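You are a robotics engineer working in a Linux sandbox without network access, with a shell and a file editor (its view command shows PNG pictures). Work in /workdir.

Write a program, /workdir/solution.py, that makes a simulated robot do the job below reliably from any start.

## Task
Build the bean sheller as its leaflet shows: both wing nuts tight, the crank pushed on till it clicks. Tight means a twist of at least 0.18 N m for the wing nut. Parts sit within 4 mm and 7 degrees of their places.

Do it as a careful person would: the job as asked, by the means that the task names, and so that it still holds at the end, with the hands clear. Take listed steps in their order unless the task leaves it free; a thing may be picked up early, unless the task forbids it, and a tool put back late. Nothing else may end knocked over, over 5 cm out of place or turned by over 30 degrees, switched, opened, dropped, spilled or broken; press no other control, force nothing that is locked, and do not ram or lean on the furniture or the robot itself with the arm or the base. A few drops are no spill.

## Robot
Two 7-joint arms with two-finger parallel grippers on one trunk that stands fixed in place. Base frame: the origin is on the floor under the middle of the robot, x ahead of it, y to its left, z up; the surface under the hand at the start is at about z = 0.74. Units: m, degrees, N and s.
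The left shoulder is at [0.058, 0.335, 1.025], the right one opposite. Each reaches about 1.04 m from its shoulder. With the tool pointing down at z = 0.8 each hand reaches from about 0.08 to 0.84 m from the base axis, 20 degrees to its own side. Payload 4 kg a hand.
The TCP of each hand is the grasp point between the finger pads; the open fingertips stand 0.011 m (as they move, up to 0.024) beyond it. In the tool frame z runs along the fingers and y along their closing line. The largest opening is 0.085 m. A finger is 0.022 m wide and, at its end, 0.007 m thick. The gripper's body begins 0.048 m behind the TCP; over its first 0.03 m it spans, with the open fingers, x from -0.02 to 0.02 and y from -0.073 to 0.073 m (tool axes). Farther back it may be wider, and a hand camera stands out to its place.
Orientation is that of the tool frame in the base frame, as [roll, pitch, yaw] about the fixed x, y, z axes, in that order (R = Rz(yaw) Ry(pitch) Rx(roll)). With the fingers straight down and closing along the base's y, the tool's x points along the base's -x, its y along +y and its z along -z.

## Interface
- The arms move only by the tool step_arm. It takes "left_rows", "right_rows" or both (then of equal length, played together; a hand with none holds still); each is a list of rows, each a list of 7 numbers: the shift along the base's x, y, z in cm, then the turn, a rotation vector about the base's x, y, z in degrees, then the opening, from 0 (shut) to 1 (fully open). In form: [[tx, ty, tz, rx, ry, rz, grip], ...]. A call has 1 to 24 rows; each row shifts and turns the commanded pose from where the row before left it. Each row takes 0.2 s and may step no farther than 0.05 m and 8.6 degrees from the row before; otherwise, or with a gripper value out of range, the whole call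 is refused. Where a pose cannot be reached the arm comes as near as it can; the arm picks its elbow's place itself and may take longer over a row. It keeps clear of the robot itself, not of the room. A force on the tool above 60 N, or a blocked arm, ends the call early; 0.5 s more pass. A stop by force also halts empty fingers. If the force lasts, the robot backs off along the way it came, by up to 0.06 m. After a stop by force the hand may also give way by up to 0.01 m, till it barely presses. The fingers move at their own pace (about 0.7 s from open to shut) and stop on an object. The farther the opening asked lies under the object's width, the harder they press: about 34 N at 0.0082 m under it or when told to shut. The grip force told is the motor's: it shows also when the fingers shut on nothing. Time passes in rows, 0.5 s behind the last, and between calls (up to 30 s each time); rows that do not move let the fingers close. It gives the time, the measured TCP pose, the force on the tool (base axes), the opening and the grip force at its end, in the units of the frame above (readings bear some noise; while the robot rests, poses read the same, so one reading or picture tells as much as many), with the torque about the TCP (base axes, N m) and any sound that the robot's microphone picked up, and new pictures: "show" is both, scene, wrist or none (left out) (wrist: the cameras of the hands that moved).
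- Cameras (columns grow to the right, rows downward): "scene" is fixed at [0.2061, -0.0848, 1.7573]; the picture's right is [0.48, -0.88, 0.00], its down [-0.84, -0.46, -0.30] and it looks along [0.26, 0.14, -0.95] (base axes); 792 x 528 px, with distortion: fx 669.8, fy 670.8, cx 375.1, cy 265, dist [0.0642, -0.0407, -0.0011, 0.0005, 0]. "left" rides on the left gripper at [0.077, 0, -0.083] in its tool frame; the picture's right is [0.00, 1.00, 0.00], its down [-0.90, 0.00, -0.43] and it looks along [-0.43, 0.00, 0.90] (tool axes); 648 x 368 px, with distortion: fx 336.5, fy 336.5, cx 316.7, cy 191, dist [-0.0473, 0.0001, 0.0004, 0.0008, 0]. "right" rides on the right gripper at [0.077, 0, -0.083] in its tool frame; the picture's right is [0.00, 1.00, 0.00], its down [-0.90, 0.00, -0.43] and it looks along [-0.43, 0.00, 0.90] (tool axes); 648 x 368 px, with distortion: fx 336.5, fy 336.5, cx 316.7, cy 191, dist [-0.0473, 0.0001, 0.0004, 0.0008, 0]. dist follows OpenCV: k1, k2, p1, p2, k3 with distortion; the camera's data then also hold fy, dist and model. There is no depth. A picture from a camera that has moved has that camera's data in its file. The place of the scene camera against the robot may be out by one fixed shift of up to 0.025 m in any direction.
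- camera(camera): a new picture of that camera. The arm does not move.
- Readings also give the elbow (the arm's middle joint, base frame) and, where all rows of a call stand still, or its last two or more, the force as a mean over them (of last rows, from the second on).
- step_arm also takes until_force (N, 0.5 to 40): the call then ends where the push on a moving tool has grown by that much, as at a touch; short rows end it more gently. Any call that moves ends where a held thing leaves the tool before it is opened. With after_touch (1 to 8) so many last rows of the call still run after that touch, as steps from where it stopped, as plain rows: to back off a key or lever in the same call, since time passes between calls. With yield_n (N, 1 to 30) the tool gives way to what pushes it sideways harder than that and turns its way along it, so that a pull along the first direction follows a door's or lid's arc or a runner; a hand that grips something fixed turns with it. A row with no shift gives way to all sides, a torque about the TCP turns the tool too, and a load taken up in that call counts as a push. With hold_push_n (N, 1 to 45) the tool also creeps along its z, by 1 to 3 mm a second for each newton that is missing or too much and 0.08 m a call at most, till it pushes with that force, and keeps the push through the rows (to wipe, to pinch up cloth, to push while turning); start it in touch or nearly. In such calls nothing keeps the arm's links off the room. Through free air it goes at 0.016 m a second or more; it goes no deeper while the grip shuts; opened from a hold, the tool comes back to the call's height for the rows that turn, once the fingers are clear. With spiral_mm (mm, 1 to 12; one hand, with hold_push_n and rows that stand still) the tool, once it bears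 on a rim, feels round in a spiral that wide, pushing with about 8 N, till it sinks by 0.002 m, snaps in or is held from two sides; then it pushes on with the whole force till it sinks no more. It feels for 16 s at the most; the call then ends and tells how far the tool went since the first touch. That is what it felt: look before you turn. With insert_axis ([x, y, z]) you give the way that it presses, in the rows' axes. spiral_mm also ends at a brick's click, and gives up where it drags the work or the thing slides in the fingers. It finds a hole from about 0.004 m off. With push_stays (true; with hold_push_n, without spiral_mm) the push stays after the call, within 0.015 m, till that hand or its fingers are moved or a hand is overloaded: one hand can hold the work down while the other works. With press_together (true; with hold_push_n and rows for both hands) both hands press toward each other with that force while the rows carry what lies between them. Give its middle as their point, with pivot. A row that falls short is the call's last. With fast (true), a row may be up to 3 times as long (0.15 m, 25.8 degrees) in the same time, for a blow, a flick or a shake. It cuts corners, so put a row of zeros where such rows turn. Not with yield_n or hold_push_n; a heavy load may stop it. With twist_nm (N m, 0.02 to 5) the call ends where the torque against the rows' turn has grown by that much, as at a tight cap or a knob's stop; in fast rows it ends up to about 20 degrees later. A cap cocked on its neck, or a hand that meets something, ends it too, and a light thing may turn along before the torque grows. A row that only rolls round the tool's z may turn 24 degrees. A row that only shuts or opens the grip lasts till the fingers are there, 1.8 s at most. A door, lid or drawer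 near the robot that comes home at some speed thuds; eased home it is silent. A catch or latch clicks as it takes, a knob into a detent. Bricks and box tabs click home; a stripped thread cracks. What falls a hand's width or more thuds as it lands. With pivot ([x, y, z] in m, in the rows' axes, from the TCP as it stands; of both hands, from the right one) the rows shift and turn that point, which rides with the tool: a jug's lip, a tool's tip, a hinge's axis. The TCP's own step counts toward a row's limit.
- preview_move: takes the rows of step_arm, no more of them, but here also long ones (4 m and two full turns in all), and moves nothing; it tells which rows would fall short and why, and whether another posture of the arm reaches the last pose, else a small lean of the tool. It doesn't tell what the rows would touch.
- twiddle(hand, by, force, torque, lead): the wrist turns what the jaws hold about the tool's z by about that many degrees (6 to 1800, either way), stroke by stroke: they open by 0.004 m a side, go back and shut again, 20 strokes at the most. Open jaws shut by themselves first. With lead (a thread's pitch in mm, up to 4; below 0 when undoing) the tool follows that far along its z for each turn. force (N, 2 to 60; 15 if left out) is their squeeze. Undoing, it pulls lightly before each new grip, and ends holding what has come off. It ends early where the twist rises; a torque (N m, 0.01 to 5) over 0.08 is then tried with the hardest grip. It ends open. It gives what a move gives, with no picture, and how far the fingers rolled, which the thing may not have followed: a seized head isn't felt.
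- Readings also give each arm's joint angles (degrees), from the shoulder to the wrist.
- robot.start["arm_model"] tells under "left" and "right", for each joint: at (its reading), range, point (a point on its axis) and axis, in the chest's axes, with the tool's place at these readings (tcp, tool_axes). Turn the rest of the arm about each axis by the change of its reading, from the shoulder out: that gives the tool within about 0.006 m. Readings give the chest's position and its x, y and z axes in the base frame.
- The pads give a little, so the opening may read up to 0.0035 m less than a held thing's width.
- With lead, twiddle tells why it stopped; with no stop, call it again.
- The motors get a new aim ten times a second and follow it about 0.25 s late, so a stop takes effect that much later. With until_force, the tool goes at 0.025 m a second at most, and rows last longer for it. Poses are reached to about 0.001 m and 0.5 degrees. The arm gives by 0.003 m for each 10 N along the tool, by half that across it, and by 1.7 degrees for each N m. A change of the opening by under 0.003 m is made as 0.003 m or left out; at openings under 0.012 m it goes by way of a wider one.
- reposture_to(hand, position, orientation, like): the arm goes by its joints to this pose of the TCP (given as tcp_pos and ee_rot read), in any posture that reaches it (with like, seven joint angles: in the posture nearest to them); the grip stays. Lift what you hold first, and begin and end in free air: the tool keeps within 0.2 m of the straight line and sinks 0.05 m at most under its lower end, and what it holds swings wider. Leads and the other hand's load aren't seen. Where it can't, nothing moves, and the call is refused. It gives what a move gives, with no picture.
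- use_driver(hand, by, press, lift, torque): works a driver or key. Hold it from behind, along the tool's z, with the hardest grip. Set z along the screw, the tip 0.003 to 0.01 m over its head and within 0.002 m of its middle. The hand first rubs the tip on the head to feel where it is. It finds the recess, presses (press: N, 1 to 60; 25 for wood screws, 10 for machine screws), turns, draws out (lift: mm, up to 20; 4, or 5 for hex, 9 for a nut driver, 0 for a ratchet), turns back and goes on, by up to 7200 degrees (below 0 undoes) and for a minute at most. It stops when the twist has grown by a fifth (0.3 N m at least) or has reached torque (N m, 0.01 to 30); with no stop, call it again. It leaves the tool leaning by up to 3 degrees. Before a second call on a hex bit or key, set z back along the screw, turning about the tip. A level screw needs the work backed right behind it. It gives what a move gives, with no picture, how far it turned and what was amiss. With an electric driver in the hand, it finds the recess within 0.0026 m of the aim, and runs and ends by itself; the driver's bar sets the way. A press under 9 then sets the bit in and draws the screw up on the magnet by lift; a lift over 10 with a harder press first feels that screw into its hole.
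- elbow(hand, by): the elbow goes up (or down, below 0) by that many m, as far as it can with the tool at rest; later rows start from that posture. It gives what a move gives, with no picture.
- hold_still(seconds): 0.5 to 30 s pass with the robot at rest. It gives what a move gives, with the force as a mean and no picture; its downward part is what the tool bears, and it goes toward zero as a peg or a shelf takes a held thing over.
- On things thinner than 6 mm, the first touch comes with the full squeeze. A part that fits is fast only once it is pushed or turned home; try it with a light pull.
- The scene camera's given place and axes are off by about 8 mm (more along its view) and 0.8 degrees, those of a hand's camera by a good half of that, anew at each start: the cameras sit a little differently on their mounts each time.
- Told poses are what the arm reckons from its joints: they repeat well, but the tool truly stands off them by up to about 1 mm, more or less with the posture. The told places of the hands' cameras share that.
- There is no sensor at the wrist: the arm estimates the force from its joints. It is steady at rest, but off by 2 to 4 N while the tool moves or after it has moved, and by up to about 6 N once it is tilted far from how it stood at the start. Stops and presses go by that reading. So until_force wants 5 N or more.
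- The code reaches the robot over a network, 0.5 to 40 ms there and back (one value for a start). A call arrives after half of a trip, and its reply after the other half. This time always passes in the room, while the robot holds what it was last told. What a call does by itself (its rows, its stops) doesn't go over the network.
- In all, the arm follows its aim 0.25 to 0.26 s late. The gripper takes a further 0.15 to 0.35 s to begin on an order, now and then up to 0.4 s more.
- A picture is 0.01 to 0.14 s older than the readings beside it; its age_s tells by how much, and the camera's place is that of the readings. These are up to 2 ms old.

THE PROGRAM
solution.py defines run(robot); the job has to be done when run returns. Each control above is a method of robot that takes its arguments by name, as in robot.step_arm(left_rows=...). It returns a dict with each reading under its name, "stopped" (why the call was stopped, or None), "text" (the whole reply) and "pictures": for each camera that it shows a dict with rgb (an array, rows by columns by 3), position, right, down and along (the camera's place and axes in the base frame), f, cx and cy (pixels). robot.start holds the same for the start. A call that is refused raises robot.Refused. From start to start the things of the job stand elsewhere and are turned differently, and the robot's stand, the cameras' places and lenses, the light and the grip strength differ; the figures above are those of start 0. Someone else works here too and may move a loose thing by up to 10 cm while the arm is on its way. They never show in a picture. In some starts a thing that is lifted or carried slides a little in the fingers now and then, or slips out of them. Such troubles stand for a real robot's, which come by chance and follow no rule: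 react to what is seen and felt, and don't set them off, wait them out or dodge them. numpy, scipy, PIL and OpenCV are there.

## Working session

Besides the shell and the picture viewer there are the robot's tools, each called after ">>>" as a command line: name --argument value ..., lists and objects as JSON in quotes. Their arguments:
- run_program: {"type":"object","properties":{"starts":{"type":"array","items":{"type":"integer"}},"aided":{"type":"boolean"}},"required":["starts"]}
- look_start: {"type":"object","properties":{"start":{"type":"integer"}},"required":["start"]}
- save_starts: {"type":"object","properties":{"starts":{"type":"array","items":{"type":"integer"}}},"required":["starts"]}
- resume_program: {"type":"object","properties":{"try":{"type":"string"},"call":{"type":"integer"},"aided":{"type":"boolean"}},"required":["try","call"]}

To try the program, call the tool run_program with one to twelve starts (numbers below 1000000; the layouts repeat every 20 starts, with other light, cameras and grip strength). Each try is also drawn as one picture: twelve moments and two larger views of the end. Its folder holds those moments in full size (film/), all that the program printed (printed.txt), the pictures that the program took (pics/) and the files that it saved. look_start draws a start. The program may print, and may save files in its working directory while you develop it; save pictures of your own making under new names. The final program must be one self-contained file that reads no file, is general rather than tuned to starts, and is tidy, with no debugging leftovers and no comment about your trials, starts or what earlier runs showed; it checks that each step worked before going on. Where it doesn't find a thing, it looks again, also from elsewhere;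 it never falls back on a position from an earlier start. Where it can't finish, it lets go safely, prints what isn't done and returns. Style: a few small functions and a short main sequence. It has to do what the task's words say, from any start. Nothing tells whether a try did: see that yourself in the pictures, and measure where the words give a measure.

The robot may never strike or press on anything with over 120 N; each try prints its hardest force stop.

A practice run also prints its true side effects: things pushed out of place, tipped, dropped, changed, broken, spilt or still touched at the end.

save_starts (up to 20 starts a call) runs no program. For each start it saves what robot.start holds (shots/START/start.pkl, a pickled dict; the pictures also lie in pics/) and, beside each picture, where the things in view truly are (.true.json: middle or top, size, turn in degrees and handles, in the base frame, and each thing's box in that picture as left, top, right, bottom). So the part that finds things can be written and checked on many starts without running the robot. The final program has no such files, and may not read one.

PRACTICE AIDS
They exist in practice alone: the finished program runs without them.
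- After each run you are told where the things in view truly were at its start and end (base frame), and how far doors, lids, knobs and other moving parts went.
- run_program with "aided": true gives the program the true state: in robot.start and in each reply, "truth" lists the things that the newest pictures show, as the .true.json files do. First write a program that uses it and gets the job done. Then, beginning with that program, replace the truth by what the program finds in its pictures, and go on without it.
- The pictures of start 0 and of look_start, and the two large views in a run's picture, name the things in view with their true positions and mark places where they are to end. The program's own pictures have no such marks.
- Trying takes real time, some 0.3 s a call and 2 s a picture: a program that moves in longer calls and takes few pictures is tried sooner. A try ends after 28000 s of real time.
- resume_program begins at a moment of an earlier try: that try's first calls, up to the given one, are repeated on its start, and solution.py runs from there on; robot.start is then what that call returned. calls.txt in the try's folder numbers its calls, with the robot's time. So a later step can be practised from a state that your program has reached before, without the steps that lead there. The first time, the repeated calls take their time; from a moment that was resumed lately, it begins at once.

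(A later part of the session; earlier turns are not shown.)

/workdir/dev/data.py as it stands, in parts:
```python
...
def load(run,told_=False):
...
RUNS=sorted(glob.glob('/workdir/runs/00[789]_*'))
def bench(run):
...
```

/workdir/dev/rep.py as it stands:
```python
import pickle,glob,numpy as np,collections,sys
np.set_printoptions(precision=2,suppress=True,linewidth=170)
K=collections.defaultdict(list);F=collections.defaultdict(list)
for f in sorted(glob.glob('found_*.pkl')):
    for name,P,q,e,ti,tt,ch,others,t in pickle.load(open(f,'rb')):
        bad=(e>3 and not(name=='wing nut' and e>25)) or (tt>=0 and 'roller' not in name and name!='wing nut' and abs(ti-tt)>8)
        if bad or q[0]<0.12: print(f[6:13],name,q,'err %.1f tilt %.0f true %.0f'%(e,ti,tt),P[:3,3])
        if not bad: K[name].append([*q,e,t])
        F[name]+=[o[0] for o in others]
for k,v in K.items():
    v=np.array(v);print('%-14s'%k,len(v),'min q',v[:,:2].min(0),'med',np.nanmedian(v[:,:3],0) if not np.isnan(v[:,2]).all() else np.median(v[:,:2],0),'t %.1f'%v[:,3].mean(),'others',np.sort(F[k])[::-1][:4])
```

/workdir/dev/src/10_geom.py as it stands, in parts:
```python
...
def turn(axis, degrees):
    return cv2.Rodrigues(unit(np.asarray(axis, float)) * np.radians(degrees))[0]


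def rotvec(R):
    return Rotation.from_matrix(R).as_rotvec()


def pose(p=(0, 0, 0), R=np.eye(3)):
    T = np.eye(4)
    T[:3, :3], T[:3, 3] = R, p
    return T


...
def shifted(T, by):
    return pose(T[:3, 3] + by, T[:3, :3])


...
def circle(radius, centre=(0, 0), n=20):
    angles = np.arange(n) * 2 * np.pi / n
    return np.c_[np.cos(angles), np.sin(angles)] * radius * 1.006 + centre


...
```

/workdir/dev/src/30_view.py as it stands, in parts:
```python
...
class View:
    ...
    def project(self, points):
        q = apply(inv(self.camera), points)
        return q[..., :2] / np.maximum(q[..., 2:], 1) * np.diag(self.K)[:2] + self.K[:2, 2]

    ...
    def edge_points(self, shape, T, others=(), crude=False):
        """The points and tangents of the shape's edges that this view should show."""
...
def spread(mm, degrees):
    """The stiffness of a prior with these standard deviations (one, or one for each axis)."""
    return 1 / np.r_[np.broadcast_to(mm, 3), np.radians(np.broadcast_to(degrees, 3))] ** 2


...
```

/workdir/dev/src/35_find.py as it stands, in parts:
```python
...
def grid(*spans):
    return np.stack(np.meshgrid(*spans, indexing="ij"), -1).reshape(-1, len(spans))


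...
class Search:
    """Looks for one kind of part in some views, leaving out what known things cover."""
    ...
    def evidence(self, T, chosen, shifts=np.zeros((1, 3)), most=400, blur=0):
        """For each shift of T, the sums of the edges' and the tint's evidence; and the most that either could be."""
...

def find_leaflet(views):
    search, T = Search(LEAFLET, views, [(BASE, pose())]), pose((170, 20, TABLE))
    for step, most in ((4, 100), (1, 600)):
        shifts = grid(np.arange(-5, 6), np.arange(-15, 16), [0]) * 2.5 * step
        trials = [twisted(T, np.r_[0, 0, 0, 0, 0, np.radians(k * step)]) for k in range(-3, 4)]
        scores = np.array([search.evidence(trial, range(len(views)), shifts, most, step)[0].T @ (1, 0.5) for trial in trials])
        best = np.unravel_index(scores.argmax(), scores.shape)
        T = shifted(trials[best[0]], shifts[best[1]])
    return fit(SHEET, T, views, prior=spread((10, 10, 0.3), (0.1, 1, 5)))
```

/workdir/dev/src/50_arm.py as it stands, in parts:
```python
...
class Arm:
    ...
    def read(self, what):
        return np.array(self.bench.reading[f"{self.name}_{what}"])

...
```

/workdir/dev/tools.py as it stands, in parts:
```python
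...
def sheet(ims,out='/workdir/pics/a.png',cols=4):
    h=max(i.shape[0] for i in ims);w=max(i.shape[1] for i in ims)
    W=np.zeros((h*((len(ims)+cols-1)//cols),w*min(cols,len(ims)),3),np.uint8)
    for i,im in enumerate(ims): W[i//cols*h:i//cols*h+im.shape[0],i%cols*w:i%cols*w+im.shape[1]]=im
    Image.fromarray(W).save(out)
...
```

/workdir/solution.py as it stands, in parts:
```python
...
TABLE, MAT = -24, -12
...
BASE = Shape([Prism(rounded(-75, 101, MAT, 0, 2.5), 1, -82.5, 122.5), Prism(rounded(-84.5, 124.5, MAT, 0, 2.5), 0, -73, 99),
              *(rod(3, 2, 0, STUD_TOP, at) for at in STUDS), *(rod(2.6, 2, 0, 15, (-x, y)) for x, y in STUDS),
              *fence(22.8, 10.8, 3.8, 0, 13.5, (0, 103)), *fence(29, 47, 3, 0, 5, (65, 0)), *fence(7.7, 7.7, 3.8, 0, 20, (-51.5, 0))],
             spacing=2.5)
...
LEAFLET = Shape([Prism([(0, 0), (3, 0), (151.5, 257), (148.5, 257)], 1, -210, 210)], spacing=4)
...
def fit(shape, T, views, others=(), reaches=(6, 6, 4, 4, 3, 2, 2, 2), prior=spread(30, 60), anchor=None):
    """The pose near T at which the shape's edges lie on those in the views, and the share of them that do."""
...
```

View /workdir/pics/leaf.png

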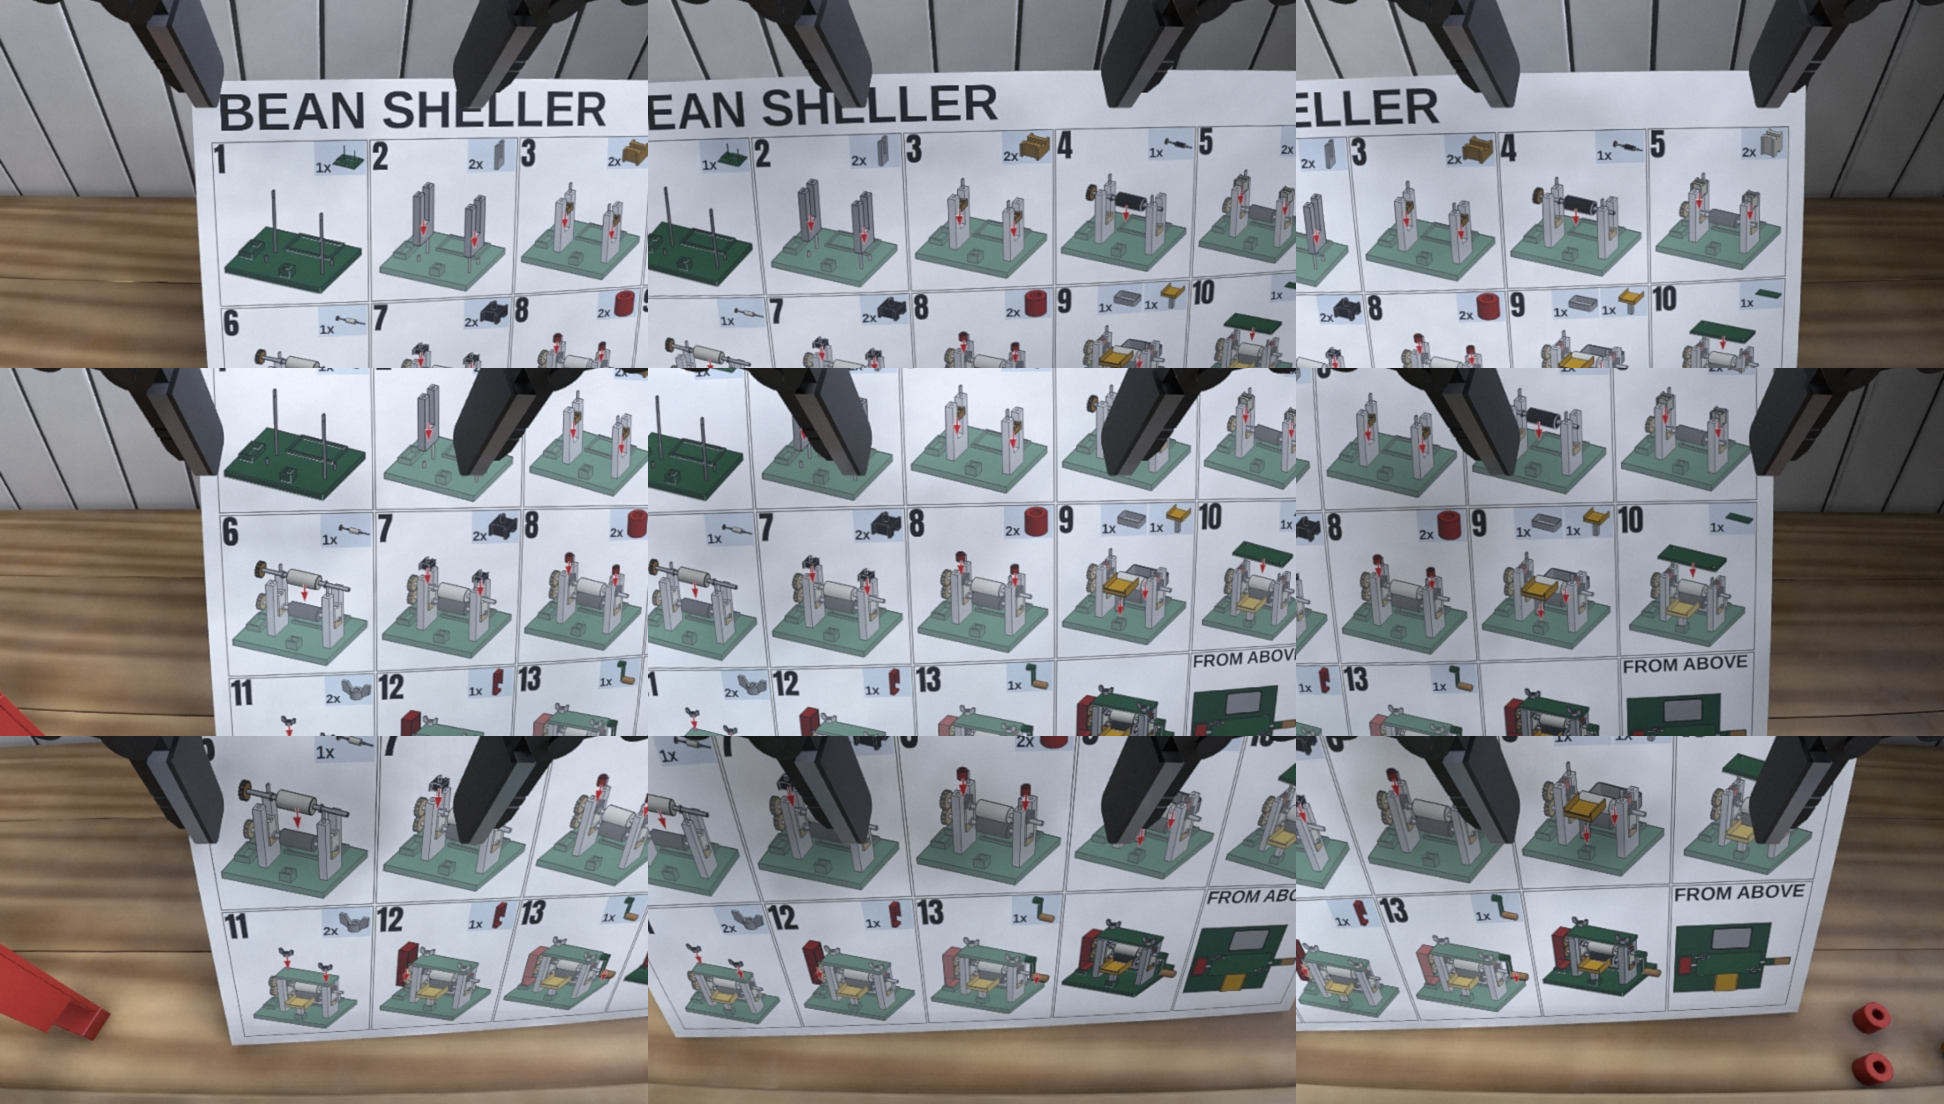

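View /workdir/pics/leaf2.png

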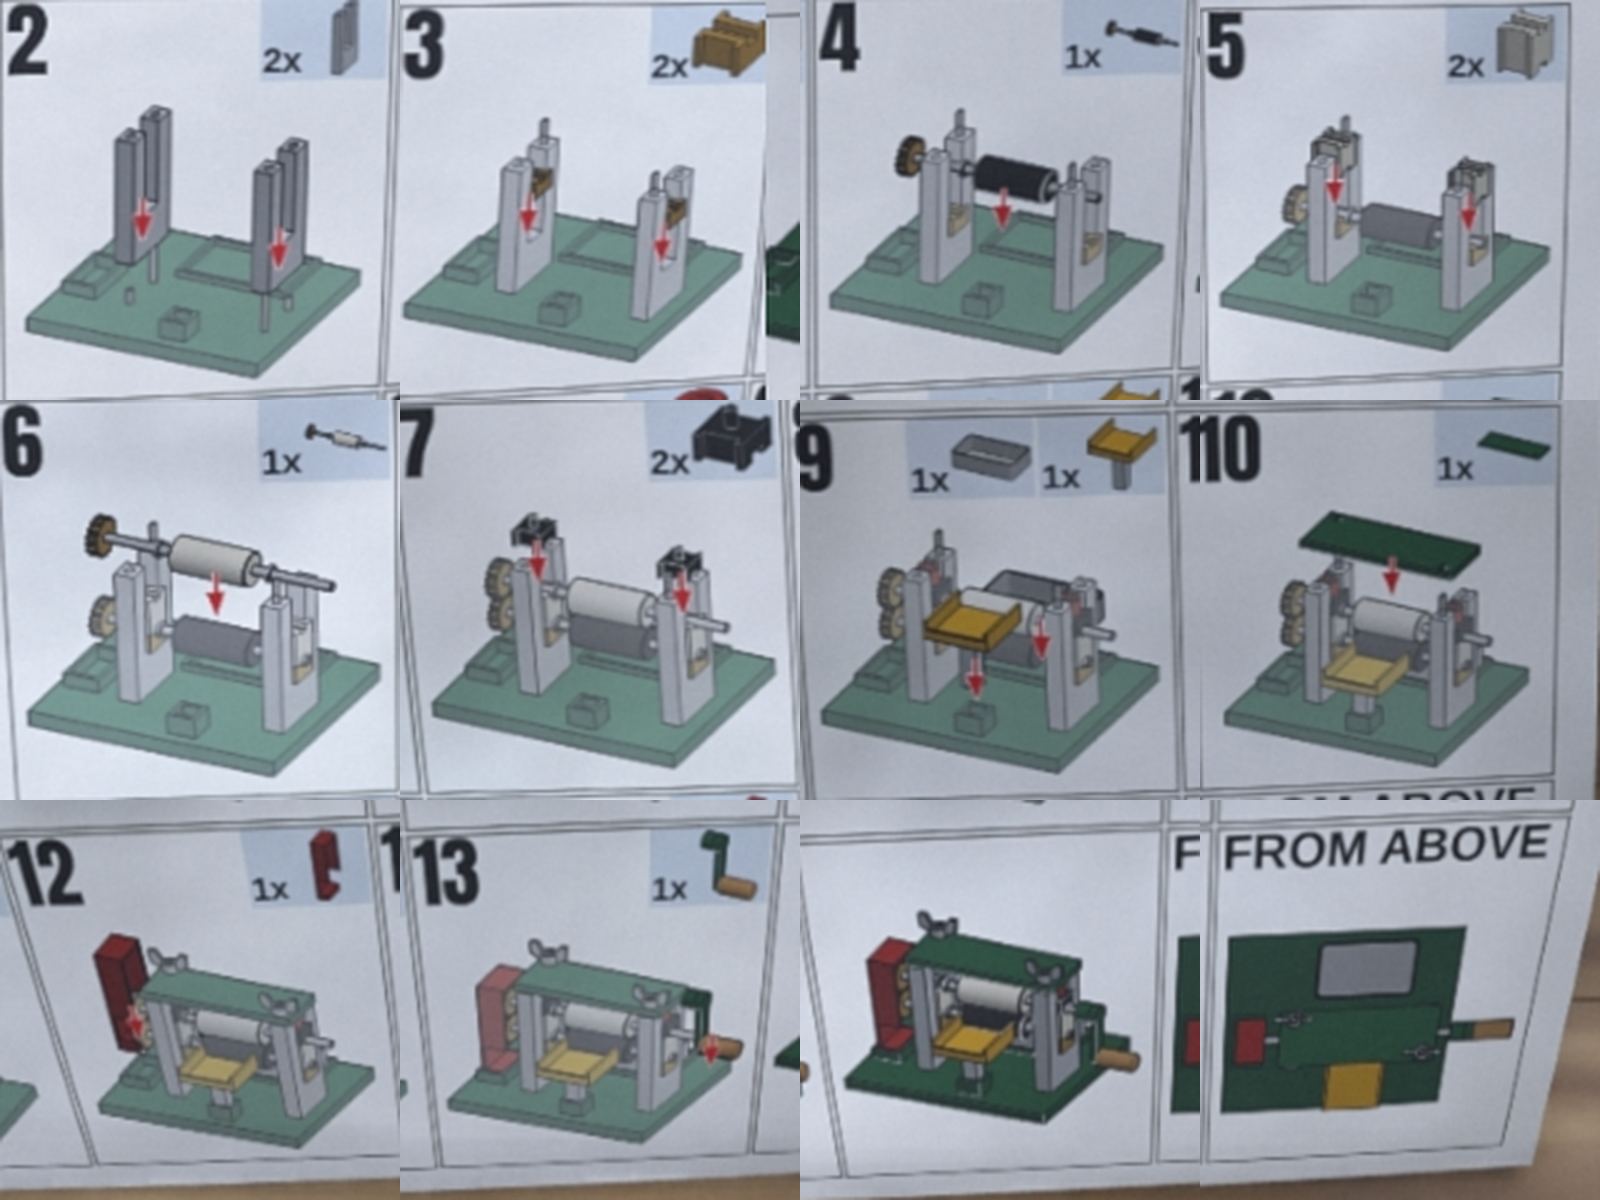

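```bash
cd /workdir; cat runs/008_start20/printed.txt; python3 - <<'E'
import pickle
V,c,truth=pickle.load(open('runs/008_start20/data.pkl','rb'))
k=list(truth)[0]
for t in truth[k]: print(t)
E
```

```text
origin [503.9   38.43 764.  ]
t 124.0305290222168 3.61429249 True
{'name': 'side frame', 'centre': [0.573, 0.23, 0.811], 'size': [0.016, 0.06, 0.118], 'yaw': -90.0, 'tilt': 0, 'foot_top_z': [0.752, 0.87]}
{'name': 'brass bearing', 'centre': [0.556, -0.162, 0.76], 'size': [0.024, 0.028, 0.016], 'yaw': -20.0, 'tilt': 0, 'foot_top_z': [0.752, 0.768]}
{'name': 'white bearing', 'centre': [0.56, -0.098, 0.767], 'size': [0.024, 0.028, 0.031], 'yaw': 118.0, 'tilt': 0, 'foot_top_z': [0.752, 0.783]}
{'name': 'black bearing', 'centre': [0.589, -0.282, 0.764], 'size': [0.024, 0.028, 0.024], 'yaw': 165.0, 'tilt': 0, 'foot_top_z': [0.752, 0.776]}
{'name': 'red buffer', 'centre': [0.639, -0.23, 0.748], 'size': [0.017, 0.016, 0.016], 'yaw': 11.0, 'tilt': 0, 'foot_top_z': [0.74, 0.756]}
{'name': 'side frame', 'centre': [0.573, 0.29, 0.811], 'size': [0.016, 0.06, 0.118], 'yaw': -90.0, 'tilt': 0, 'foot_top_z': [0.752, 0.87]}
{'name': 'brass bearing', 'centre': [0.642, -0.298, 0.755], 'size': [0.024, 0.028, 0.016], 'yaw': -112.0, 'tilt': 35, 'foot_top_z': [0.74, 0.769]}
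{'name': 'white bearing', 'centre': [0.526, -0.205, 0.767], 'size': [0.024, 0.028, 0.031], 'yaw': -90.0, 'tilt': 0, 'foot_top_z': [0.752, 0.783]}
{'name': 'black bearing', 'centre': [0.57, -0.234, 0.764], 'size': [0.024, 0.028, 0.024], 'yaw': 97.0, 'tilt': 0, 'foot_top_z': [0.752, 0.776]}
{'name': 'red buffer', 'centre': [0.671, -0.242, 0.748], 'size': [0.017, 0.016, 0.016], 'yaw': 93.0, 'tilt': 0, 'foot_top_z': [0.74, 0.756]}
{'name': 'black roller', 'centre': [0.477, 0.347, 0.772], 'size': [0.03, 0.03, 0.18], 'yaw': 0.0, 'tilt': 90, 'foot_top_z': [0.755, 0.789]}
{'name': 'white roller', 'centre': [0.407, 0.336, 0.772], 'size': [0.03, 0.03, 0.202], 'yaw': 0.0, 'tilt': 90, 'foot_top_z': [0.755, 0.789]}
{'name': 'feed chute', 'centre': [0.666, 0.436, 0.774], 'size': [0.056, 0.059, 0.069], 'yaw': -21.0, 'tilt': 0, 'foot_top_z': [0.74, 0.809]}
{'name': 'gear guard', 'centre': [0.672, 0.34, 0.795], 'size': [0.026, 0.044, 0.111], 'yaw': 163.0, 'tilt': 0, 'foot_top_z': [0.74, 0.851]}
{'name': 'top plate', 'centre': [0.333, 0.335, 0.765], 'size': [0.148, 0.056, 0.008], 'yaw': -90.0, 'tilt': 0, 'foot_top_z': [0.761, 0.769]}
{'name': 'pod pan', 'centre': [0.318, 0.035, 0.765], 'size': [0.09, 0.054, 0.026], 'yaw': -22.0, 'tilt': 0, 'foot_top_z': [0.752, 0.778]}
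```

>>> run_program --starts '[31,32,33,34,35,36,37,38,39]' --aided true

```text
start 31: the program ran to its end; ended at 166 s after 57 calls; force stops 0; side effects: none; picture: runs/009_start31/film.png
truly, at the start (base frame, m): side frame middle [0.623, 0.18, 0.811], turned -90.0 degrees; brass bearing middle [0.635, -0.164, 0.76], turned 170.0 degrees; white bearing middle [0.604, -0.271, 0.767], turned -47.0 degrees; black bearing middle [0.657, -0.259, 0.764], turned 18.0 degrees; red buffer middle [0.638, -0.375, 0.76], turned -90.0 degrees; side frame middle [0.623, 0.24, 0.811], turned -90.0 degrees; brass bearing middle [0.696, -0.37, 0.748], turned 8.0 degrees; white bearing middle [0.608, -0.216, 0.767], turned 89.0 degrees; black bearing middle [0.576, -0.315, 0.764], turned -90.0 degrees; red buffer middle [0.598, -0.355, 0.76], turned -73.0 degrees; black roller middle [0.527, 0.297, 0.772], turned 0.0 degrees; white roller middle [0.457, 0.286, 0.772], turned 0.0 degrees; feed chute middle [0.626, 0.385, 0.786], turned -90.0 degrees; gear guard middle [0.787, 0.271, 0.753], turned -156.0 degrees; top plate middle [0.383, 0.285, 0.765], turned -90.0 degrees; pod pan middle [0.382, 0.053, 0.765], turned 95.0 degrees
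truly, at the end (base frame, m): side frame middle [0.623, 0.18, 0.811], turned -90.0 degrees; brass bearing middle [0.635, -0.164, 0.76], turned 170.0 degrees; white bearing middle [0.604, -0.271, 0.767], turned -47.0 degrees; black bearing middle [0.657, -0.259, 0.764], turned 18.0 degrees; red buffer middle [0.638, -0.375, 0.76], turned -90.0 degrees; side frame middle [0.623, 0.24, 0.811], turned -90.0 degrees; brass bearing middle [0.696, -0.37, 0.748], turned 8.0 degrees; white bearing middle [0.608, -0.216, 0.767], turned 89.0 degrees; black bearing middle [0.576, -0.315, 0.764], turned -90.0 degrees; red buffer middle [0.598, -0.355, 0.76], turned -73.0 degrees; black roller middle [0.527, 0.297, 0.772], turned 0.0 degrees; white roller middle [0.457, 0.286, 0.772], turned 0.0 degrees; feed chute middle [0.626, 0.385, 0.786], turned -90.0 degrees; gear guard middle [0.787, 0.271, 0.753], turned -156.0 degrees; top plate middle [0.383, 0.285, 0.765], turned -90.0 degrees; pod pan middle [0.382, 0.053, 0.765], turned 95.0 degrees
origin [546.8  -13.31 764.  ]
t 116.16873049736023 2.507486566 True

start 32: the program ran to its end; ended at 189 s after 57 calls; force stops 0; side effects: none; picture: runs/009_start32/film.png
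truly, at the start (base frame, m): side frame middle [0.573, 0.28, 0.811], turned -90.0 degrees; brass bearing middle [0.554, -0.224, 0.76], turned 31.0 degrees; white bearing middle [0.648, -0.163, 0.755], turned 106.0 degrees; black bearing middle [0.544, -0.055, 0.764], turned 98.0 degrees; red buffer middle [0.641, -0.215, 0.748], turned -165.0 degrees; side frame middle [0.573, 0.34, 0.811], turned -90.0 degrees; brass bearing middle [0.599, -0.259, 0.76], turned 12.0 degrees; white bearing middle [0.518, -0.173, 0.767], turned -76.0 degrees; black bearing middle [0.57, -0.152, 0.764], turned 91.0 degrees; red buffer middle [0.596, -0.092, 0.76], turned -151.0 degrees; black roller middle [0.477, 0.397, 0.772], turned 0.0 degrees; white roller middle [0.407, 0.386, 0.772], turned 0.0 degrees; feed chute middle [0.65, 0.449, 0.774], turned -117.0 degrees; gear guard middle [0.73, 0.305, 0.756], turned 93.0 degrees; top plate middle [0.333, 0.385, 0.765], turned -90.0 degrees; pod pan middle [0.324, 0.144, 0.765], turned 83.0 degrees
truly, at the end (base frame, m): side frame middle [0.573, 0.28, 0.811], turned -90.0 degrees; brass bearing middle [0.554, -0.224, 0.76], turned 31.0 degrees; white bearing middle [0.648, -0.163, 0.755], turned 106.0 degrees; black bearing middle [0.544, -0.055, 0.764], turned 98.0 degrees; red buffer middle [0.641, -0.215, 0.748], turned -165.0 degrees; side frame middle [0.573, 0.34, 0.811], turned -90.0 degrees; brass bearing middle [0.599, -0.259, 0.76], turned 12.0 degrees; white bearing middle [0.518, -0.173, 0.767], turned -76.0 degrees; black bearing middle [0.57, -0.152, 0.764], turned 91.0 degrees; red buffer middle [0.596, -0.092, 0.76], turned -151.0 degrees; black roller middle [0.477, 0.397, 0.772], turned 0.0 degrees;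 white roller middle [0.407, 0.386, 0.772], turned 0.0 degrees; feed chute middle [0.65, 0.449, 0.774], turned -117.0 degrees; gear guard middle [0.73, 0.305, 0.756], turned 93.0 degrees; top plate middle [0.333, 0.385, 0.765], turned -90.0 degrees; pod pan middle [0.324, 0.144, 0.765], turned 83.0 degrees
origin [497.84  91.69 764.  ]
t 126.07086443901062 2.667573934 True

start 33: the program ran to its end; ended at 165 s after 57 calls; force stops 0; side effects: none; picture: runs/009_start33/film.png
truly, at the start (base frame, m): side frame middle [0.623, 0.23, 0.811], turned -90.0 degrees; brass bearing middle [0.571, -0.095, 0.76], turned 82.0 degrees; white bearing middle [0.736, -0.19, 0.755], turned -17.0 degrees; black bearing middle [0.689, -0.213, 0.759], turned -45.0 degrees; red buffer middle [0.72, -0.29, 0.748], turned 3.0 degrees; side frame middle [0.623, 0.29, 0.811], turned -90.0 degrees; brass bearing middle [0.621, -0.208, 0.76], turned 27.0 degrees; white bearing middle [0.571, -0.284, 0.767], turned 134.0 degrees; black bearing middle [0.696, -0.325, 0.752], turned -179.0 degrees; red buffer middle [0.63, -0.145, 0.76], turned 143.0 degrees; black roller middle [0.527, 0.347, 0.772], turned 0.0 degrees; white roller middle [0.457, 0.336, 0.772], turned 0.0 degrees; feed chute middle [0.701, 0.37, 0.774], turned 149.0 degrees; gear guard middle [0.574, 0.351, 0.807], turned -5.0 degrees; top plate middle [0.383, 0.335, 0.765], turned -90.0 degrees; pod pan middle [0.498, -0.183, 0.765], turned -112.0 degrees
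truly, at the end (base frame, m): side frame middle [0.623, 0.23, 0.811], turned -90.0 degrees; brass bearing middle [0.571, -0.095, 0.76], turned 82.0 degrees; white bearing middle [0.736, -0.19, 0.755], turned -17.0 degrees; black bearing middle [0.689, -0.213, 0.759], turned -45.0 degrees; red buffer middle [0.72, -0.29, 0.748], turned 3.0 degrees; side frame middle [0.623, 0.29, 0.811], turned -90.0 degrees; brass bearing middle [0.621, -0.208, 0.76], turned 27.0 degrees; white bearing middle [0.571, -0.284, 0.767], turned 134.0 degrees; black bearing middle [0.696, -0.325, 0.752], turned -179.0 degrees; red buffer middle [0.63, -0.145, 0.76], turned 143.0 degrees; black roller middle [0.527, 0.347, 0.772], turned 0.0 degrees; white roller middle [0.457, 0.336, 0.772], turned 0.0 degrees; feed chute middle [0.701, 0.37, 0.774], turned 149.0 degrees; gear guard middle [0.574, 0.351, 0.807], turned -5.0 degrees; top plate middle [0.383, 0.335, 0.765], turned -90.0 degrees; pod pan middle [0.498, -0.183, 0.765], turned -112.0 degrees
origin [543.15  36.2  764.  ]
t 112.17996191978455 2.495467906 True

start 34: the program ran to its end; ended at 163 s after 57 calls; force stops 0; side effects: none; picture: runs/009_start34/film.png
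truly, at the start (base frame, m): side frame middle [0.523, 0.13, 0.811], turned -90.0 degrees; brass bearing middle [0.54, -0.277, 0.76], turned -143.0 degrees; white bearing middle [0.6, -0.403, 0.754], turned -72.0 degrees; black bearing middle [0.538, -0.365, 0.764], turned -90.0 degrees; red buffer middle [0.6, -0.312, 0.748], turned -21.0 degrees; side frame middle [0.523, 0.19, 0.811], turned -90.0 degrees; brass bearing middle [0.597, -0.346, 0.752], turned -85.0 degrees; white bearing middle [0.468, -0.227, 0.767], turned -2.0 degrees; black bearing middle [0.492, -0.356, 0.764], turned 28.0 degrees; red buffer middle [0.476, -0.313, 0.76], turned -11.0 degrees; black roller middle [0.427, 0.247, 0.772], turned 0.0 degrees; white roller middle [0.357, 0.236, 0.772], turned 0.0 degrees; feed chute middle [0.526, 0.335, 0.786], turned -90.0 degrees; gear guard middle [0.662, 0.323, 0.753], turned -109.0 degrees; top plate middle [0.283, 0.235, 0.765], turned -90.0 degrees; pod pan middle [0.286, -0.045, 0.765], turned -90.0 degrees
truly, at the end (base frame, m): side frame middle [0.523, 0.13, 0.811], turned -90.0 degrees; brass bearing middle [0.54, -0.277, 0.76], turned -143.0 degrees; white bearing middle [0.6, -0.403, 0.754], turned -72.0 degrees; black bearing middle [0.538, -0.365, 0.764], turned -90.0 degrees; red buffer middle [0.6, -0.312, 0.748], turned -21.0 degrees; side frame middle [0.523, 0.19, 0.811], turned -90.0 degrees; brass bearing middle [0.597, -0.346, 0.752], turned -85.0 degrees; white bearing middle [0.468, -0.227, 0.767], turned -2.0 degrees; black bearing middle [0.492, -0.356, 0.764], turned 28.0 degrees; red buffer middle [0.476, -0.313, 0.76], turned -11.0 degrees; black roller middle [0.427, 0.247, 0.772], turned 0.0 degrees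; white roller middle [0.357, 0.236, 0.772], turned 0.0 degrees; feed chute middle [0.526, 0.335, 0.786], turned -90.0 degrees; gear guard middle [0.662, 0.323, 0.753], turned -109.0 degrees; pod pan middle [0.286, -0.045, 0.765], turned -90.0 degrees; wing nut middle [0.291, -0.16, 0.759], turned 134.0 degrees
origin [453.51 -65.58 764.  ]
t 110.72715783119202 2.518075624 True

start 35: the program ran to its end; ended at 165 s after 57 calls; force stops 0; side effects: none; picture: runs/009_start35/film.png
truly, at the start (base frame, m): side frame middle [0.523, 0.23, 0.811], turned -90.0 degrees; brass bearing middle [0.527, -0.274, 0.76], turned -1.0 degrees; white bearing middle [0.597, -0.219, 0.755], turned -116.0 degrees; black bearing middle [0.587, -0.294, 0.761], turned 46.0 degrees; red buffer middle [0.538, -0.325, 0.76], turned -90.0 degrees; side frame middle [0.523, 0.29, 0.811], turned -90.0 degrees; brass bearing middle [0.527, -0.225, 0.76], turned 2.0 degrees; white bearing middle [0.484, -0.23, 0.767], turned -104.0 degrees; black bearing middle [0.513, -0.099, 0.764], turned 75.0 degrees; red buffer middle [0.476, -0.325, 0.76], turned -90.0 degrees; black roller middle [0.428, 0.347, 0.772], turned 0.0 degrees; white roller middle [0.358, 0.336, 0.772], turned 0.0 degrees; feed chute middle [0.549, 0.399, 0.786], turned -176.0 degrees; gear guard middle [0.618, 0.351, 0.795], turned 157.0 degrees; top plate middle [0.283, 0.335, 0.765], turned -90.0 degrees; pod pan middle [0.289, 0.161, 0.765], turned -123.0 degrees
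truly, at the end (base frame, m): side frame middle [0.523, 0.23, 0.811], turned -90.0 degrees; brass bearing middle [0.527, -0.274, 0.76], turned -1.0 degrees; white bearing middle [0.597, -0.219, 0.755], turned -116.0 degrees; black bearing middle [0.587, -0.294, 0.761], turned 46.0 degrees; red buffer middle [0.538, -0.325, 0.76], turned -90.0 degrees; side frame middle [0.523, 0.29, 0.811], turned -90.0 degrees; brass bearing middle [0.527, -0.225, 0.76], turned 2.0 degrees; white bearing middle [0.484, -0.23, 0.767], turned -104.0 degrees; black bearing middle [0.513, -0.099, 0.764], turned 75.0 degrees; red buffer middle [0.476, -0.325, 0.76], turned -90.0 degrees; black roller middle [0.428, 0.347, 0.772], turned 0.0 degrees; white roller middle [0.358, 0.336, 0.772], turned 0.0 degrees; feed chute middle [0.549, 0.399, 0.786], turned -176.0 degrees; gear guard middle [0.618, 0.351, 0.795], turned 157.0 degrees; top plate middle [0.283, 0.335, 0.765], turned -90.0 degrees; pod pan middle [0.289, 0.161, 0.765], turned -123.0 degrees
origin [450.42  37.23 764.  ]
t 115.31897020339966 2.522409021 True

start 36: the program ran to its end; ended at 191 s after 57 calls; force stops 0; side effects: none; picture: runs/009_start36/film.png
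truly, at the start (base frame, m): side frame middle [0.623, 0.28, 0.811], turned -90.0 degrees; brass bearing middle [0.613, -0.038, 0.76], turned -45.0 degrees; white bearing middle [0.7, -0.144, 0.755], turned -42.0 degrees; black bearing middle [0.702, -0.271, 0.752], turned -107.0 degrees; red buffer middle [0.621, -0.251, 0.76], turned -58.0 degrees; side frame middle [0.623, 0.34, 0.811], turned -90.0 degrees; brass bearing middle [0.695, -0.205, 0.748], turned 0.0 degrees; white bearing middle [0.634, -0.106, 0.767], turned -91.0 degrees; black bearing middle [0.587, -0.205, 0.764], turned -26.0 degrees; red buffer middle [0.576, -0.275, 0.76], turned -90.0 degrees; black roller middle [0.527, 0.397, 0.772], turned 0.0 degrees; white roller middle [0.457, 0.386, 0.772], turned 0.0 degrees; feed chute middle [0.626, 0.437, 0.786], turned 11.0 degrees; gear guard middle [0.706, 0.387, 0.795], turned 13.0 degrees; top plate middle [0.383, 0.385, 0.765], turned -90.0 degrees; pod pan middle [0.379, 0.185, 0.765], turned 10.0 degrees
truly, at the end (base frame, m): side frame middle [0.623, 0.28, 0.811], turned -90.0 degrees; brass bearing middle [0.613, -0.038, 0.76], turned -45.0 degrees; white bearing middle [0.7, -0.144, 0.755], turned -42.0 degrees; black bearing middle [0.702, -0.271, 0.752], turned -107.0 degrees; red buffer middle [0.621, -0.251, 0.76], turned -58.0 degrees; side frame middle [0.623, 0.34, 0.811], turned -90.0 degrees; brass bearing middle [0.695, -0.205, 0.748], turned 0.0 degrees; white bearing middle [0.634, -0.106, 0.767], turned -91.0 degrees; black bearing middle [0.587, -0.205, 0.764], turned -26.0 degrees; red buffer middle [0.576, -0.275, 0.76], turned -90.0 degrees; black roller middle [0.527, 0.397, 0.772], turned 0.0 degrees;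 white roller middle [0.457, 0.386, 0.772], turned 0.0 degrees; feed chute middle [0.626, 0.437, 0.786], turned 11.0 degrees; gear guard middle [0.706, 0.387, 0.795], turned 13.0 degrees; top plate middle [0.383, 0.385, 0.765], turned -90.0 degrees; pod pan middle [0.379, 0.185, 0.765], turned 10.0 degrees
origin [546.23  89.98 764.  ]
t 125.78926730155945 2.672531751 True

start 37: the program ran to its end; ended at 165 s after 57 calls; force stops 0; side effects: none; picture: runs/009_start37/film.png
truly, at the start (base frame, m): side frame middle [0.523, 0.23, 0.811], turned -90.0 degrees; brass bearing middle [0.49, -0.225, 0.76], turned 1.0 degrees; white bearing middle [0.484, -0.33, 0.767], turned 46.0 degrees; black bearing middle [0.547, -0.219, 0.764], turned 138.0 degrees; red buffer middle [0.55, -0.27, 0.76], turned -27.0 degrees; side frame middle [0.523, 0.29, 0.811], turned -90.0 degrees; brass bearing middle [0.599, -0.202, 0.748], turned -39.0 degrees; white bearing middle [0.481, -0.092, 0.767], turned 31.0 degrees; black bearing middle [0.631, -0.313, 0.752], turned -144.0 degrees; red buffer middle [0.474, -0.279, 0.76], turned 105.0 degrees; black roller middle [0.428, 0.347, 0.772], turned 0.0 degrees; white roller middle [0.358, 0.336, 0.772], turned 0.0 degrees; feed chute middle [0.553, 0.41, 0.786], turned 88.0 degrees; gear guard middle [0.621, 0.329, 0.795], turned -12.0 degrees; top plate middle [0.283, 0.335, 0.765], turned -90.0 degrees; pod pan middle [0.3, 0.113, 0.765], turned -49.0 degrees
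truly, at the end (base frame, m): side frame middle [0.523, 0.23, 0.811], turned -90.0 degrees; brass bearing middle [0.49, -0.225, 0.76], turned 1.0 degrees; white bearing middle [0.484, -0.33, 0.767], turned 46.0 degrees; black bearing middle [0.547, -0.219, 0.764], turned 138.0 degrees; red buffer middle [0.55, -0.27, 0.76], turned -27.0 degrees; side frame middle [0.523, 0.29, 0.811], turned -90.0 degrees; brass bearing middle [0.599, -0.202, 0.748], turned -39.0 degrees; white bearing middle [0.481, -0.092, 0.767], turned 31.0 degrees; black bearing middle [0.631, -0.313, 0.752], turned -144.0 degrees; red buffer middle [0.474, -0.279, 0.76], turned 105.0 degrees; black roller middle [0.428, 0.347, 0.772], turned 0.0 degrees; white roller middle [0.358, 0.336, 0.772], turned 0.0 degrees; feed chute middle [0.553, 0.41, 0.786], turned 88.0 degrees; gear guard middle [0.621, 0.329, 0.795], turned -12.0 degrees; top plate middle [0.283, 0.335, 0.765], turned -90.0 degrees; pod pan middle [0.3, 0.113, 0.765], turned -49.0 degrees
origin [460.85  45.03 764.  ]
t 110.74040412902832 2.488667263 True

start 38: the program ran to its end; ended at 165 s after 57 calls; force stops 0; side effects: none; picture: runs/009_start38/film.png
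truly, at the start (base frame, m): side frame middle [0.523, 0.23, 0.811], turned -90.0 degrees; brass bearing middle [0.528, -0.114, 0.76], turned 12.0 degrees; white bearing middle [0.613, -0.314, 0.755], turned 11.0 degrees; black bearing middle [0.599, -0.187, 0.752], turned 3.0 degrees; red buffer middle [0.538, -0.223, 0.76], turned -41.0 degrees; side frame middle [0.523, 0.29, 0.811], turned -90.0 degrees; brass bearing middle [0.56, -0.302, 0.76], turned 96.0 degrees; white bearing middle [0.476, -0.205, 0.767], turned -90.0 degrees; black bearing middle [0.512, -0.286, 0.764], turned 14.0 degrees; red buffer middle [0.476, -0.325, 0.76], turned -90.0 degrees; black roller middle [0.428, 0.347, 0.772], turned 0.0 degrees; white roller middle [0.358, 0.336, 0.772], turned 0.0 degrees; feed chute middle [0.611, 0.392, 0.774], turned 120.0 degrees; gear guard middle [0.602, 0.313, 0.795], turned -119.0 degrees; top plate middle [0.283, 0.335, 0.765], turned -90.0 degrees; pod pan middle [0.316, -0.002, 0.765], turned 121.0 degrees
truly, at the end (base frame, m): side frame middle [0.523, 0.23, 0.811], turned -90.0 degrees; brass bearing middle [0.528, -0.114, 0.76], turned 12.0 degrees; white bearing middle [0.613, -0.314, 0.755], turned 11.0 degrees; black bearing middle [0.599, -0.187, 0.752], turned 3.0 degrees; red buffer middle [0.538, -0.223, 0.76], turned -41.0 degrees; side frame middle [0.523, 0.29, 0.811], turned -90.0 degrees; brass bearing middle [0.56, -0.302, 0.76], turned 96.0 degrees; white bearing middle [0.476, -0.205, 0.767], turned -90.0 degrees; black bearing middle [0.512, -0.286, 0.764], turned 14.0 degrees; red buffer middle [0.476, -0.325, 0.76], turned -90.0 degrees; black roller middle [0.428, 0.347, 0.772], turned 0.0 degrees; white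 roller middle [0.358, 0.336, 0.772], turned 0.0 degrees; feed chute middle [0.611, 0.392, 0.774], turned 120.0 degrees; gear guard middle [0.602, 0.313, 0.795], turned -119.0 degrees; top plate middle [0.283, 0.335, 0.765], turned -90.0 degrees; pod pan middle [0.316, -0.002, 0.765], turned 121.0 degrees
origin [453.34  37.53 764.  ]
t 113.06484603881836 2.47287893 True

start 39: the program ran to its end; ended at 189 s after 57 calls; force stops 0; side effects: none; picture: runs/009_start39/film.png
truly, at the start (base frame, m): side frame middle [0.523, 0.13, 0.811], turned -90.0 degrees; brass bearing middle [0.494, -0.187, 0.76], turned -127.0 degrees; white bearing middle [0.542, -0.198, 0.767], turned 176.0 degrees; black bearing middle [0.555, -0.341, 0.764], turned 163.0 degrees; red buffer middle [0.628, -0.323, 0.748], turned 37.0 degrees; side frame middle [0.523, 0.19, 0.811], turned -90.0 degrees; brass bearing middle [0.481, -0.412, 0.76], turned -67.0 degrees; white bearing middle [0.492, -0.309, 0.767], turned 50.0 degrees; black bearing middle [0.559, -0.289, 0.764], turned -41.0 degrees; red buffer middle [0.634, -0.387, 0.748], turned -134.0 degrees; black roller middle [0.428, 0.247, 0.772], turned 0.0 degrees; white roller middle [0.358, 0.236, 0.772], turned 0.0 degrees; feed chute middle [0.527, 0.335, 0.786], turned -90.0 degrees; gear guard middle [0.624, 0.216, 0.795], turned 117.0 degrees; top plate middle [0.283, 0.235, 0.765], turned -90.0 degrees; pod pan middle [0.257, 0.026, 0.765], turned 91.0 degrees
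truly, at the end (base frame, m): side frame middle [0.523, 0.13, 0.811], turned -90.0 degrees; brass bearing middle [0.494, -0.187, 0.76], turned -127.0 degrees; white bearing middle [0.542, -0.198, 0.767], turned 176.0 degrees; black bearing middle [0.555, -0.341, 0.764], turned 163.0 degrees; red buffer middle [0.628, -0.323, 0.748], turned 37.0 degrees; side frame middle [0.523, 0.19, 0.811], turned -90.0 degrees; brass bearing middle [0.481, -0.412, 0.76], turned -67.0 degrees; white bearing middle [0.492, -0.309, 0.767], turned 50.0 degrees; black bearing middle [0.559, -0.289, 0.764], turned -41.0 degrees; red buffer middle [0.634, -0.387, 0.748], turned -134.0 degrees; black roller middle [0.428, 0.247, 0.772], turned 0.0 degrees; white roller middle [0.358, 0.236, 0.772], turned 0.0 degrees; feed chute middle [0.527, 0.335, 0.786], turned -90.0 degrees; gear guard middle [0.624, 0.216, 0.795], turned 117.0 degrees; top plate middle [0.283, 0.235, 0.765], turned -90.0 degrees; pod pan middle [0.257, 0.026, 0.765], turned 91.0 degrees
origin [457.18 -60.08 764.  ]
t 126.32652139663696 2.687765313 True
```

```bash
cd /workdir/dev; export OMP_NUM_THREADS=1; python3 - <<'E'
import re
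s=open('src/35_find.py').read()
i=s.index('def find_leaflet')
s=s[:i]+'''def find_leaflet(views):
    """The leaflet's pose and the share of its edges that the views bear out."""
    search, fits = Search(LEAFLET, views, [(BASE, pose())]), []
    trials = [pose((170, 20, TABLE), turn(Z, yaw)) for yaw in range(-14, 15, 2)]
    shifts = grid(np.arange(-120, 121, 4), np.arange(-51, 52, 3), [0])[:, (1, 0, 2)]
    scores = np.array([search.evidence(T, range(len(views)), shifts, 150, 1.5)[0].T @ (1, 0.2) for T in trials])
    for _ in range(8):
        k, i = np.unravel_index(scores.argmax(), scores.shape)
        fits.append(fit(SHEET, shifted(trials[k], shifts[i]), views, prior=spread((10, 10, 0.3), (0.1, 1, 5))))
        scores[:, np.abs(shifts[:, 1] - shifts[i, 1]) < 9] = -np.inf
    return max(fits, key=lambda result: result[1])
'''
open('src/35_find.py','w').write(s)
E
cat > f1.py <<'E'
from data import *
def one(run):
    V,T=bench(run);views=V['left']+V['right'];t0=time.time()
    P2,share=find_leaflet(views)
    print(run[-7:],P2[:3,3],np.degrees(rotvec(P2[:3,:3])),round(share,2),round(time.time()-t0,1),flush=True);return P2
if __name__=='__main__':
    from multiprocessing import Pool
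    cv2.setNumThreads(1)
    for run in RUNS: bench(run)
    with Pool(2) as p: res=dict(zip(RUNS,p.map(one,RUNS)))
    pickle.dump(res,open('leaf.pkl','wb'))
E
python3 f1.py
```

```text
_start6 [144.55  29.32 -23.38] [ 0.04  0.25 -0.91] 0.5 2.0
start22 [161.75  18.49 -23.25] [-0.1   0.01  4.64] 0.56 2.0
start20 [165.4  -23.98 -23.2 ] [0.01 0.06 2.72] 0.57 1.7
start23 [184.41 -20.57 -23.29] [-0.01  0.58  5.11] 0.55 1.7
start21 [175.76  74.32 -23.44] [-0.03 -0.41  1.65] 0.52 1.7
start24 [159.73  -1.72 -23.38] [-0.04  0.24  2.39] 0.58 1.7
start25 [181.19 -41.67 -23.29] [ 0.04  0.12 -3.95] 0.55 1.7
start29 [157.62   7.02 -23.03] [0.03 0.22 1.79] 0.5 1.7
start27 [156.3   35.55 -23.41] [ 0.04  0.02 -3.95] 0.53 1.7
start30 [176.93  64.07 -23.41] [-0.04  0.57 -0.83] 0.45 1.7
start28 [186.25  83.52 -23.41] [-0.06 -0.21 -9.33] 0.51 1.7
start31 [144.94   0.31 -23.18] [-0.03  0.35  1.19] 0.53 1.7
start32 [156.39  -1.05 -23.06] [0.02 0.3  2.68] 0.45 1.7
start35 [171.97  10.24 -22.99] [-0.02  0.29  1.47] 0.53 1.7
start33 [182.47  33.55 -23.02] [-0.01 -0.22  7.35] 0.55 1.7
start36 [165.28  16.9  -23.1 ] [0.01 0.26 4.71] 0.49 1.7
start34 [177.17  57.76 -23.16] [0.04 0.14 1.76] 0.6 1.7
start37 [175.46   9.75 -23.14] [-0.01  0.14 -1.36] 0.55 1.7
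start38 [139.41  14.96 -22.76] [-0.07  0.12 -0.02] 0.51 1.7
start39 [166.01   2.98 -23.15] [-0.07  0.58  3.32] 0.5 1.7
```

```bash
cd /workdir/dev; export OMP_NUM_THREADS=1; cat > f6.py <<'E'
from data import *
leaf=pickle.load(open('leaf.pkl','rb'));ims=[]
for run in RUNS:
    V,T=bench(run);v=V['left'][0]
    im=v.rgb.copy()
    for p in v.project(v.edge_points(SHEET,leaf[run])[0]): cv2.circle(im,(int(p[0]),int(p[1])),2,(255,0,255),-1)
    ims.append(cv2.resize(im,(389,221),interpolation=cv2.INTER_AREA))
sheet(ims,cols=4)
E
python3 f6.py; time python3 f2.py $(seq 0 19); python3 rep.py
```

```text
_start6 black roller [0.27 0.68] err 3.4 tilt 0 true 90 [-25.12 295.27   4.81]
start21 white roller [0.27 0.45] err 3.4 tilt 0 true 90 [-94.74 295.69   4.96]
start22 white roller [0.29 0.73] err 4.1 tilt 0 true 90 [-94.15 296.17   4.15]
start22 black roller [0.26 0.77] err 4.1 tilt 0 true 90 [-24.26 295.97   4.19]
top plate      20 min q [0.41 0.74] med [0.46 0.83 1.29] t 1.2 others []
gear guard     20 min q [ 0.12 -0.04] med [0.32 0.5  1.18] t 2.2 others [0.01 0.   0.   0.  ]
feed chute     20 min q [0.28 0.25] med [0.31 0.88 1.22] t 3.2 others [0.04 0.03 0.01 0.01]
crank          20 min q [0.33 0.23] med [0.36 0.31] t 0.8 others []
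white roller   18 min q [0.23 0.41] med [0.29 0.75 1.02] t 2.0 others [0.03 0.03 0.02 0.02]
pod pan        20 min q [0.2  0.38] med [0.23 0.59 1.45] t 1.0 others [ 0.02  0.   -0.02]
side frame     40 min q [0.17 0.17] med [0.26 0.54 1.  ] t 0.9 others [0.29 0.28 0.06 0.06]
red buffer     40 min q [0.33 0.62] med [0.49 0.83 0.77] t 0.5 others []
brass bearing  40 min q [0.14 0.36] med [0.24 0.78 1.05] t 1.1 others [0.15 0.13 0.13 0.11]
black bearing  40 min q [0.15 0.14] med [0.26 0.62 0.69] t 1.2 others [0.15 0.04 0.04 0.04]
white bearing  40 min q [ 0.19 -0.29] med [0.26 0.32 0.58] t 1.7 others [0.29 0.28 0.23 0.23]
wing nut       40 min q [0.16 0.1 ] med [0.29 0.53 1.47] t 1.0 others [0.16 0.16 0.06 0.05]
black roller   18 min q [0.23 0.55] med [0.27 0.77 1.13] t 0.9 others []
real	4m8.504s
user	7m55.439s
sys	0m5.294s
```

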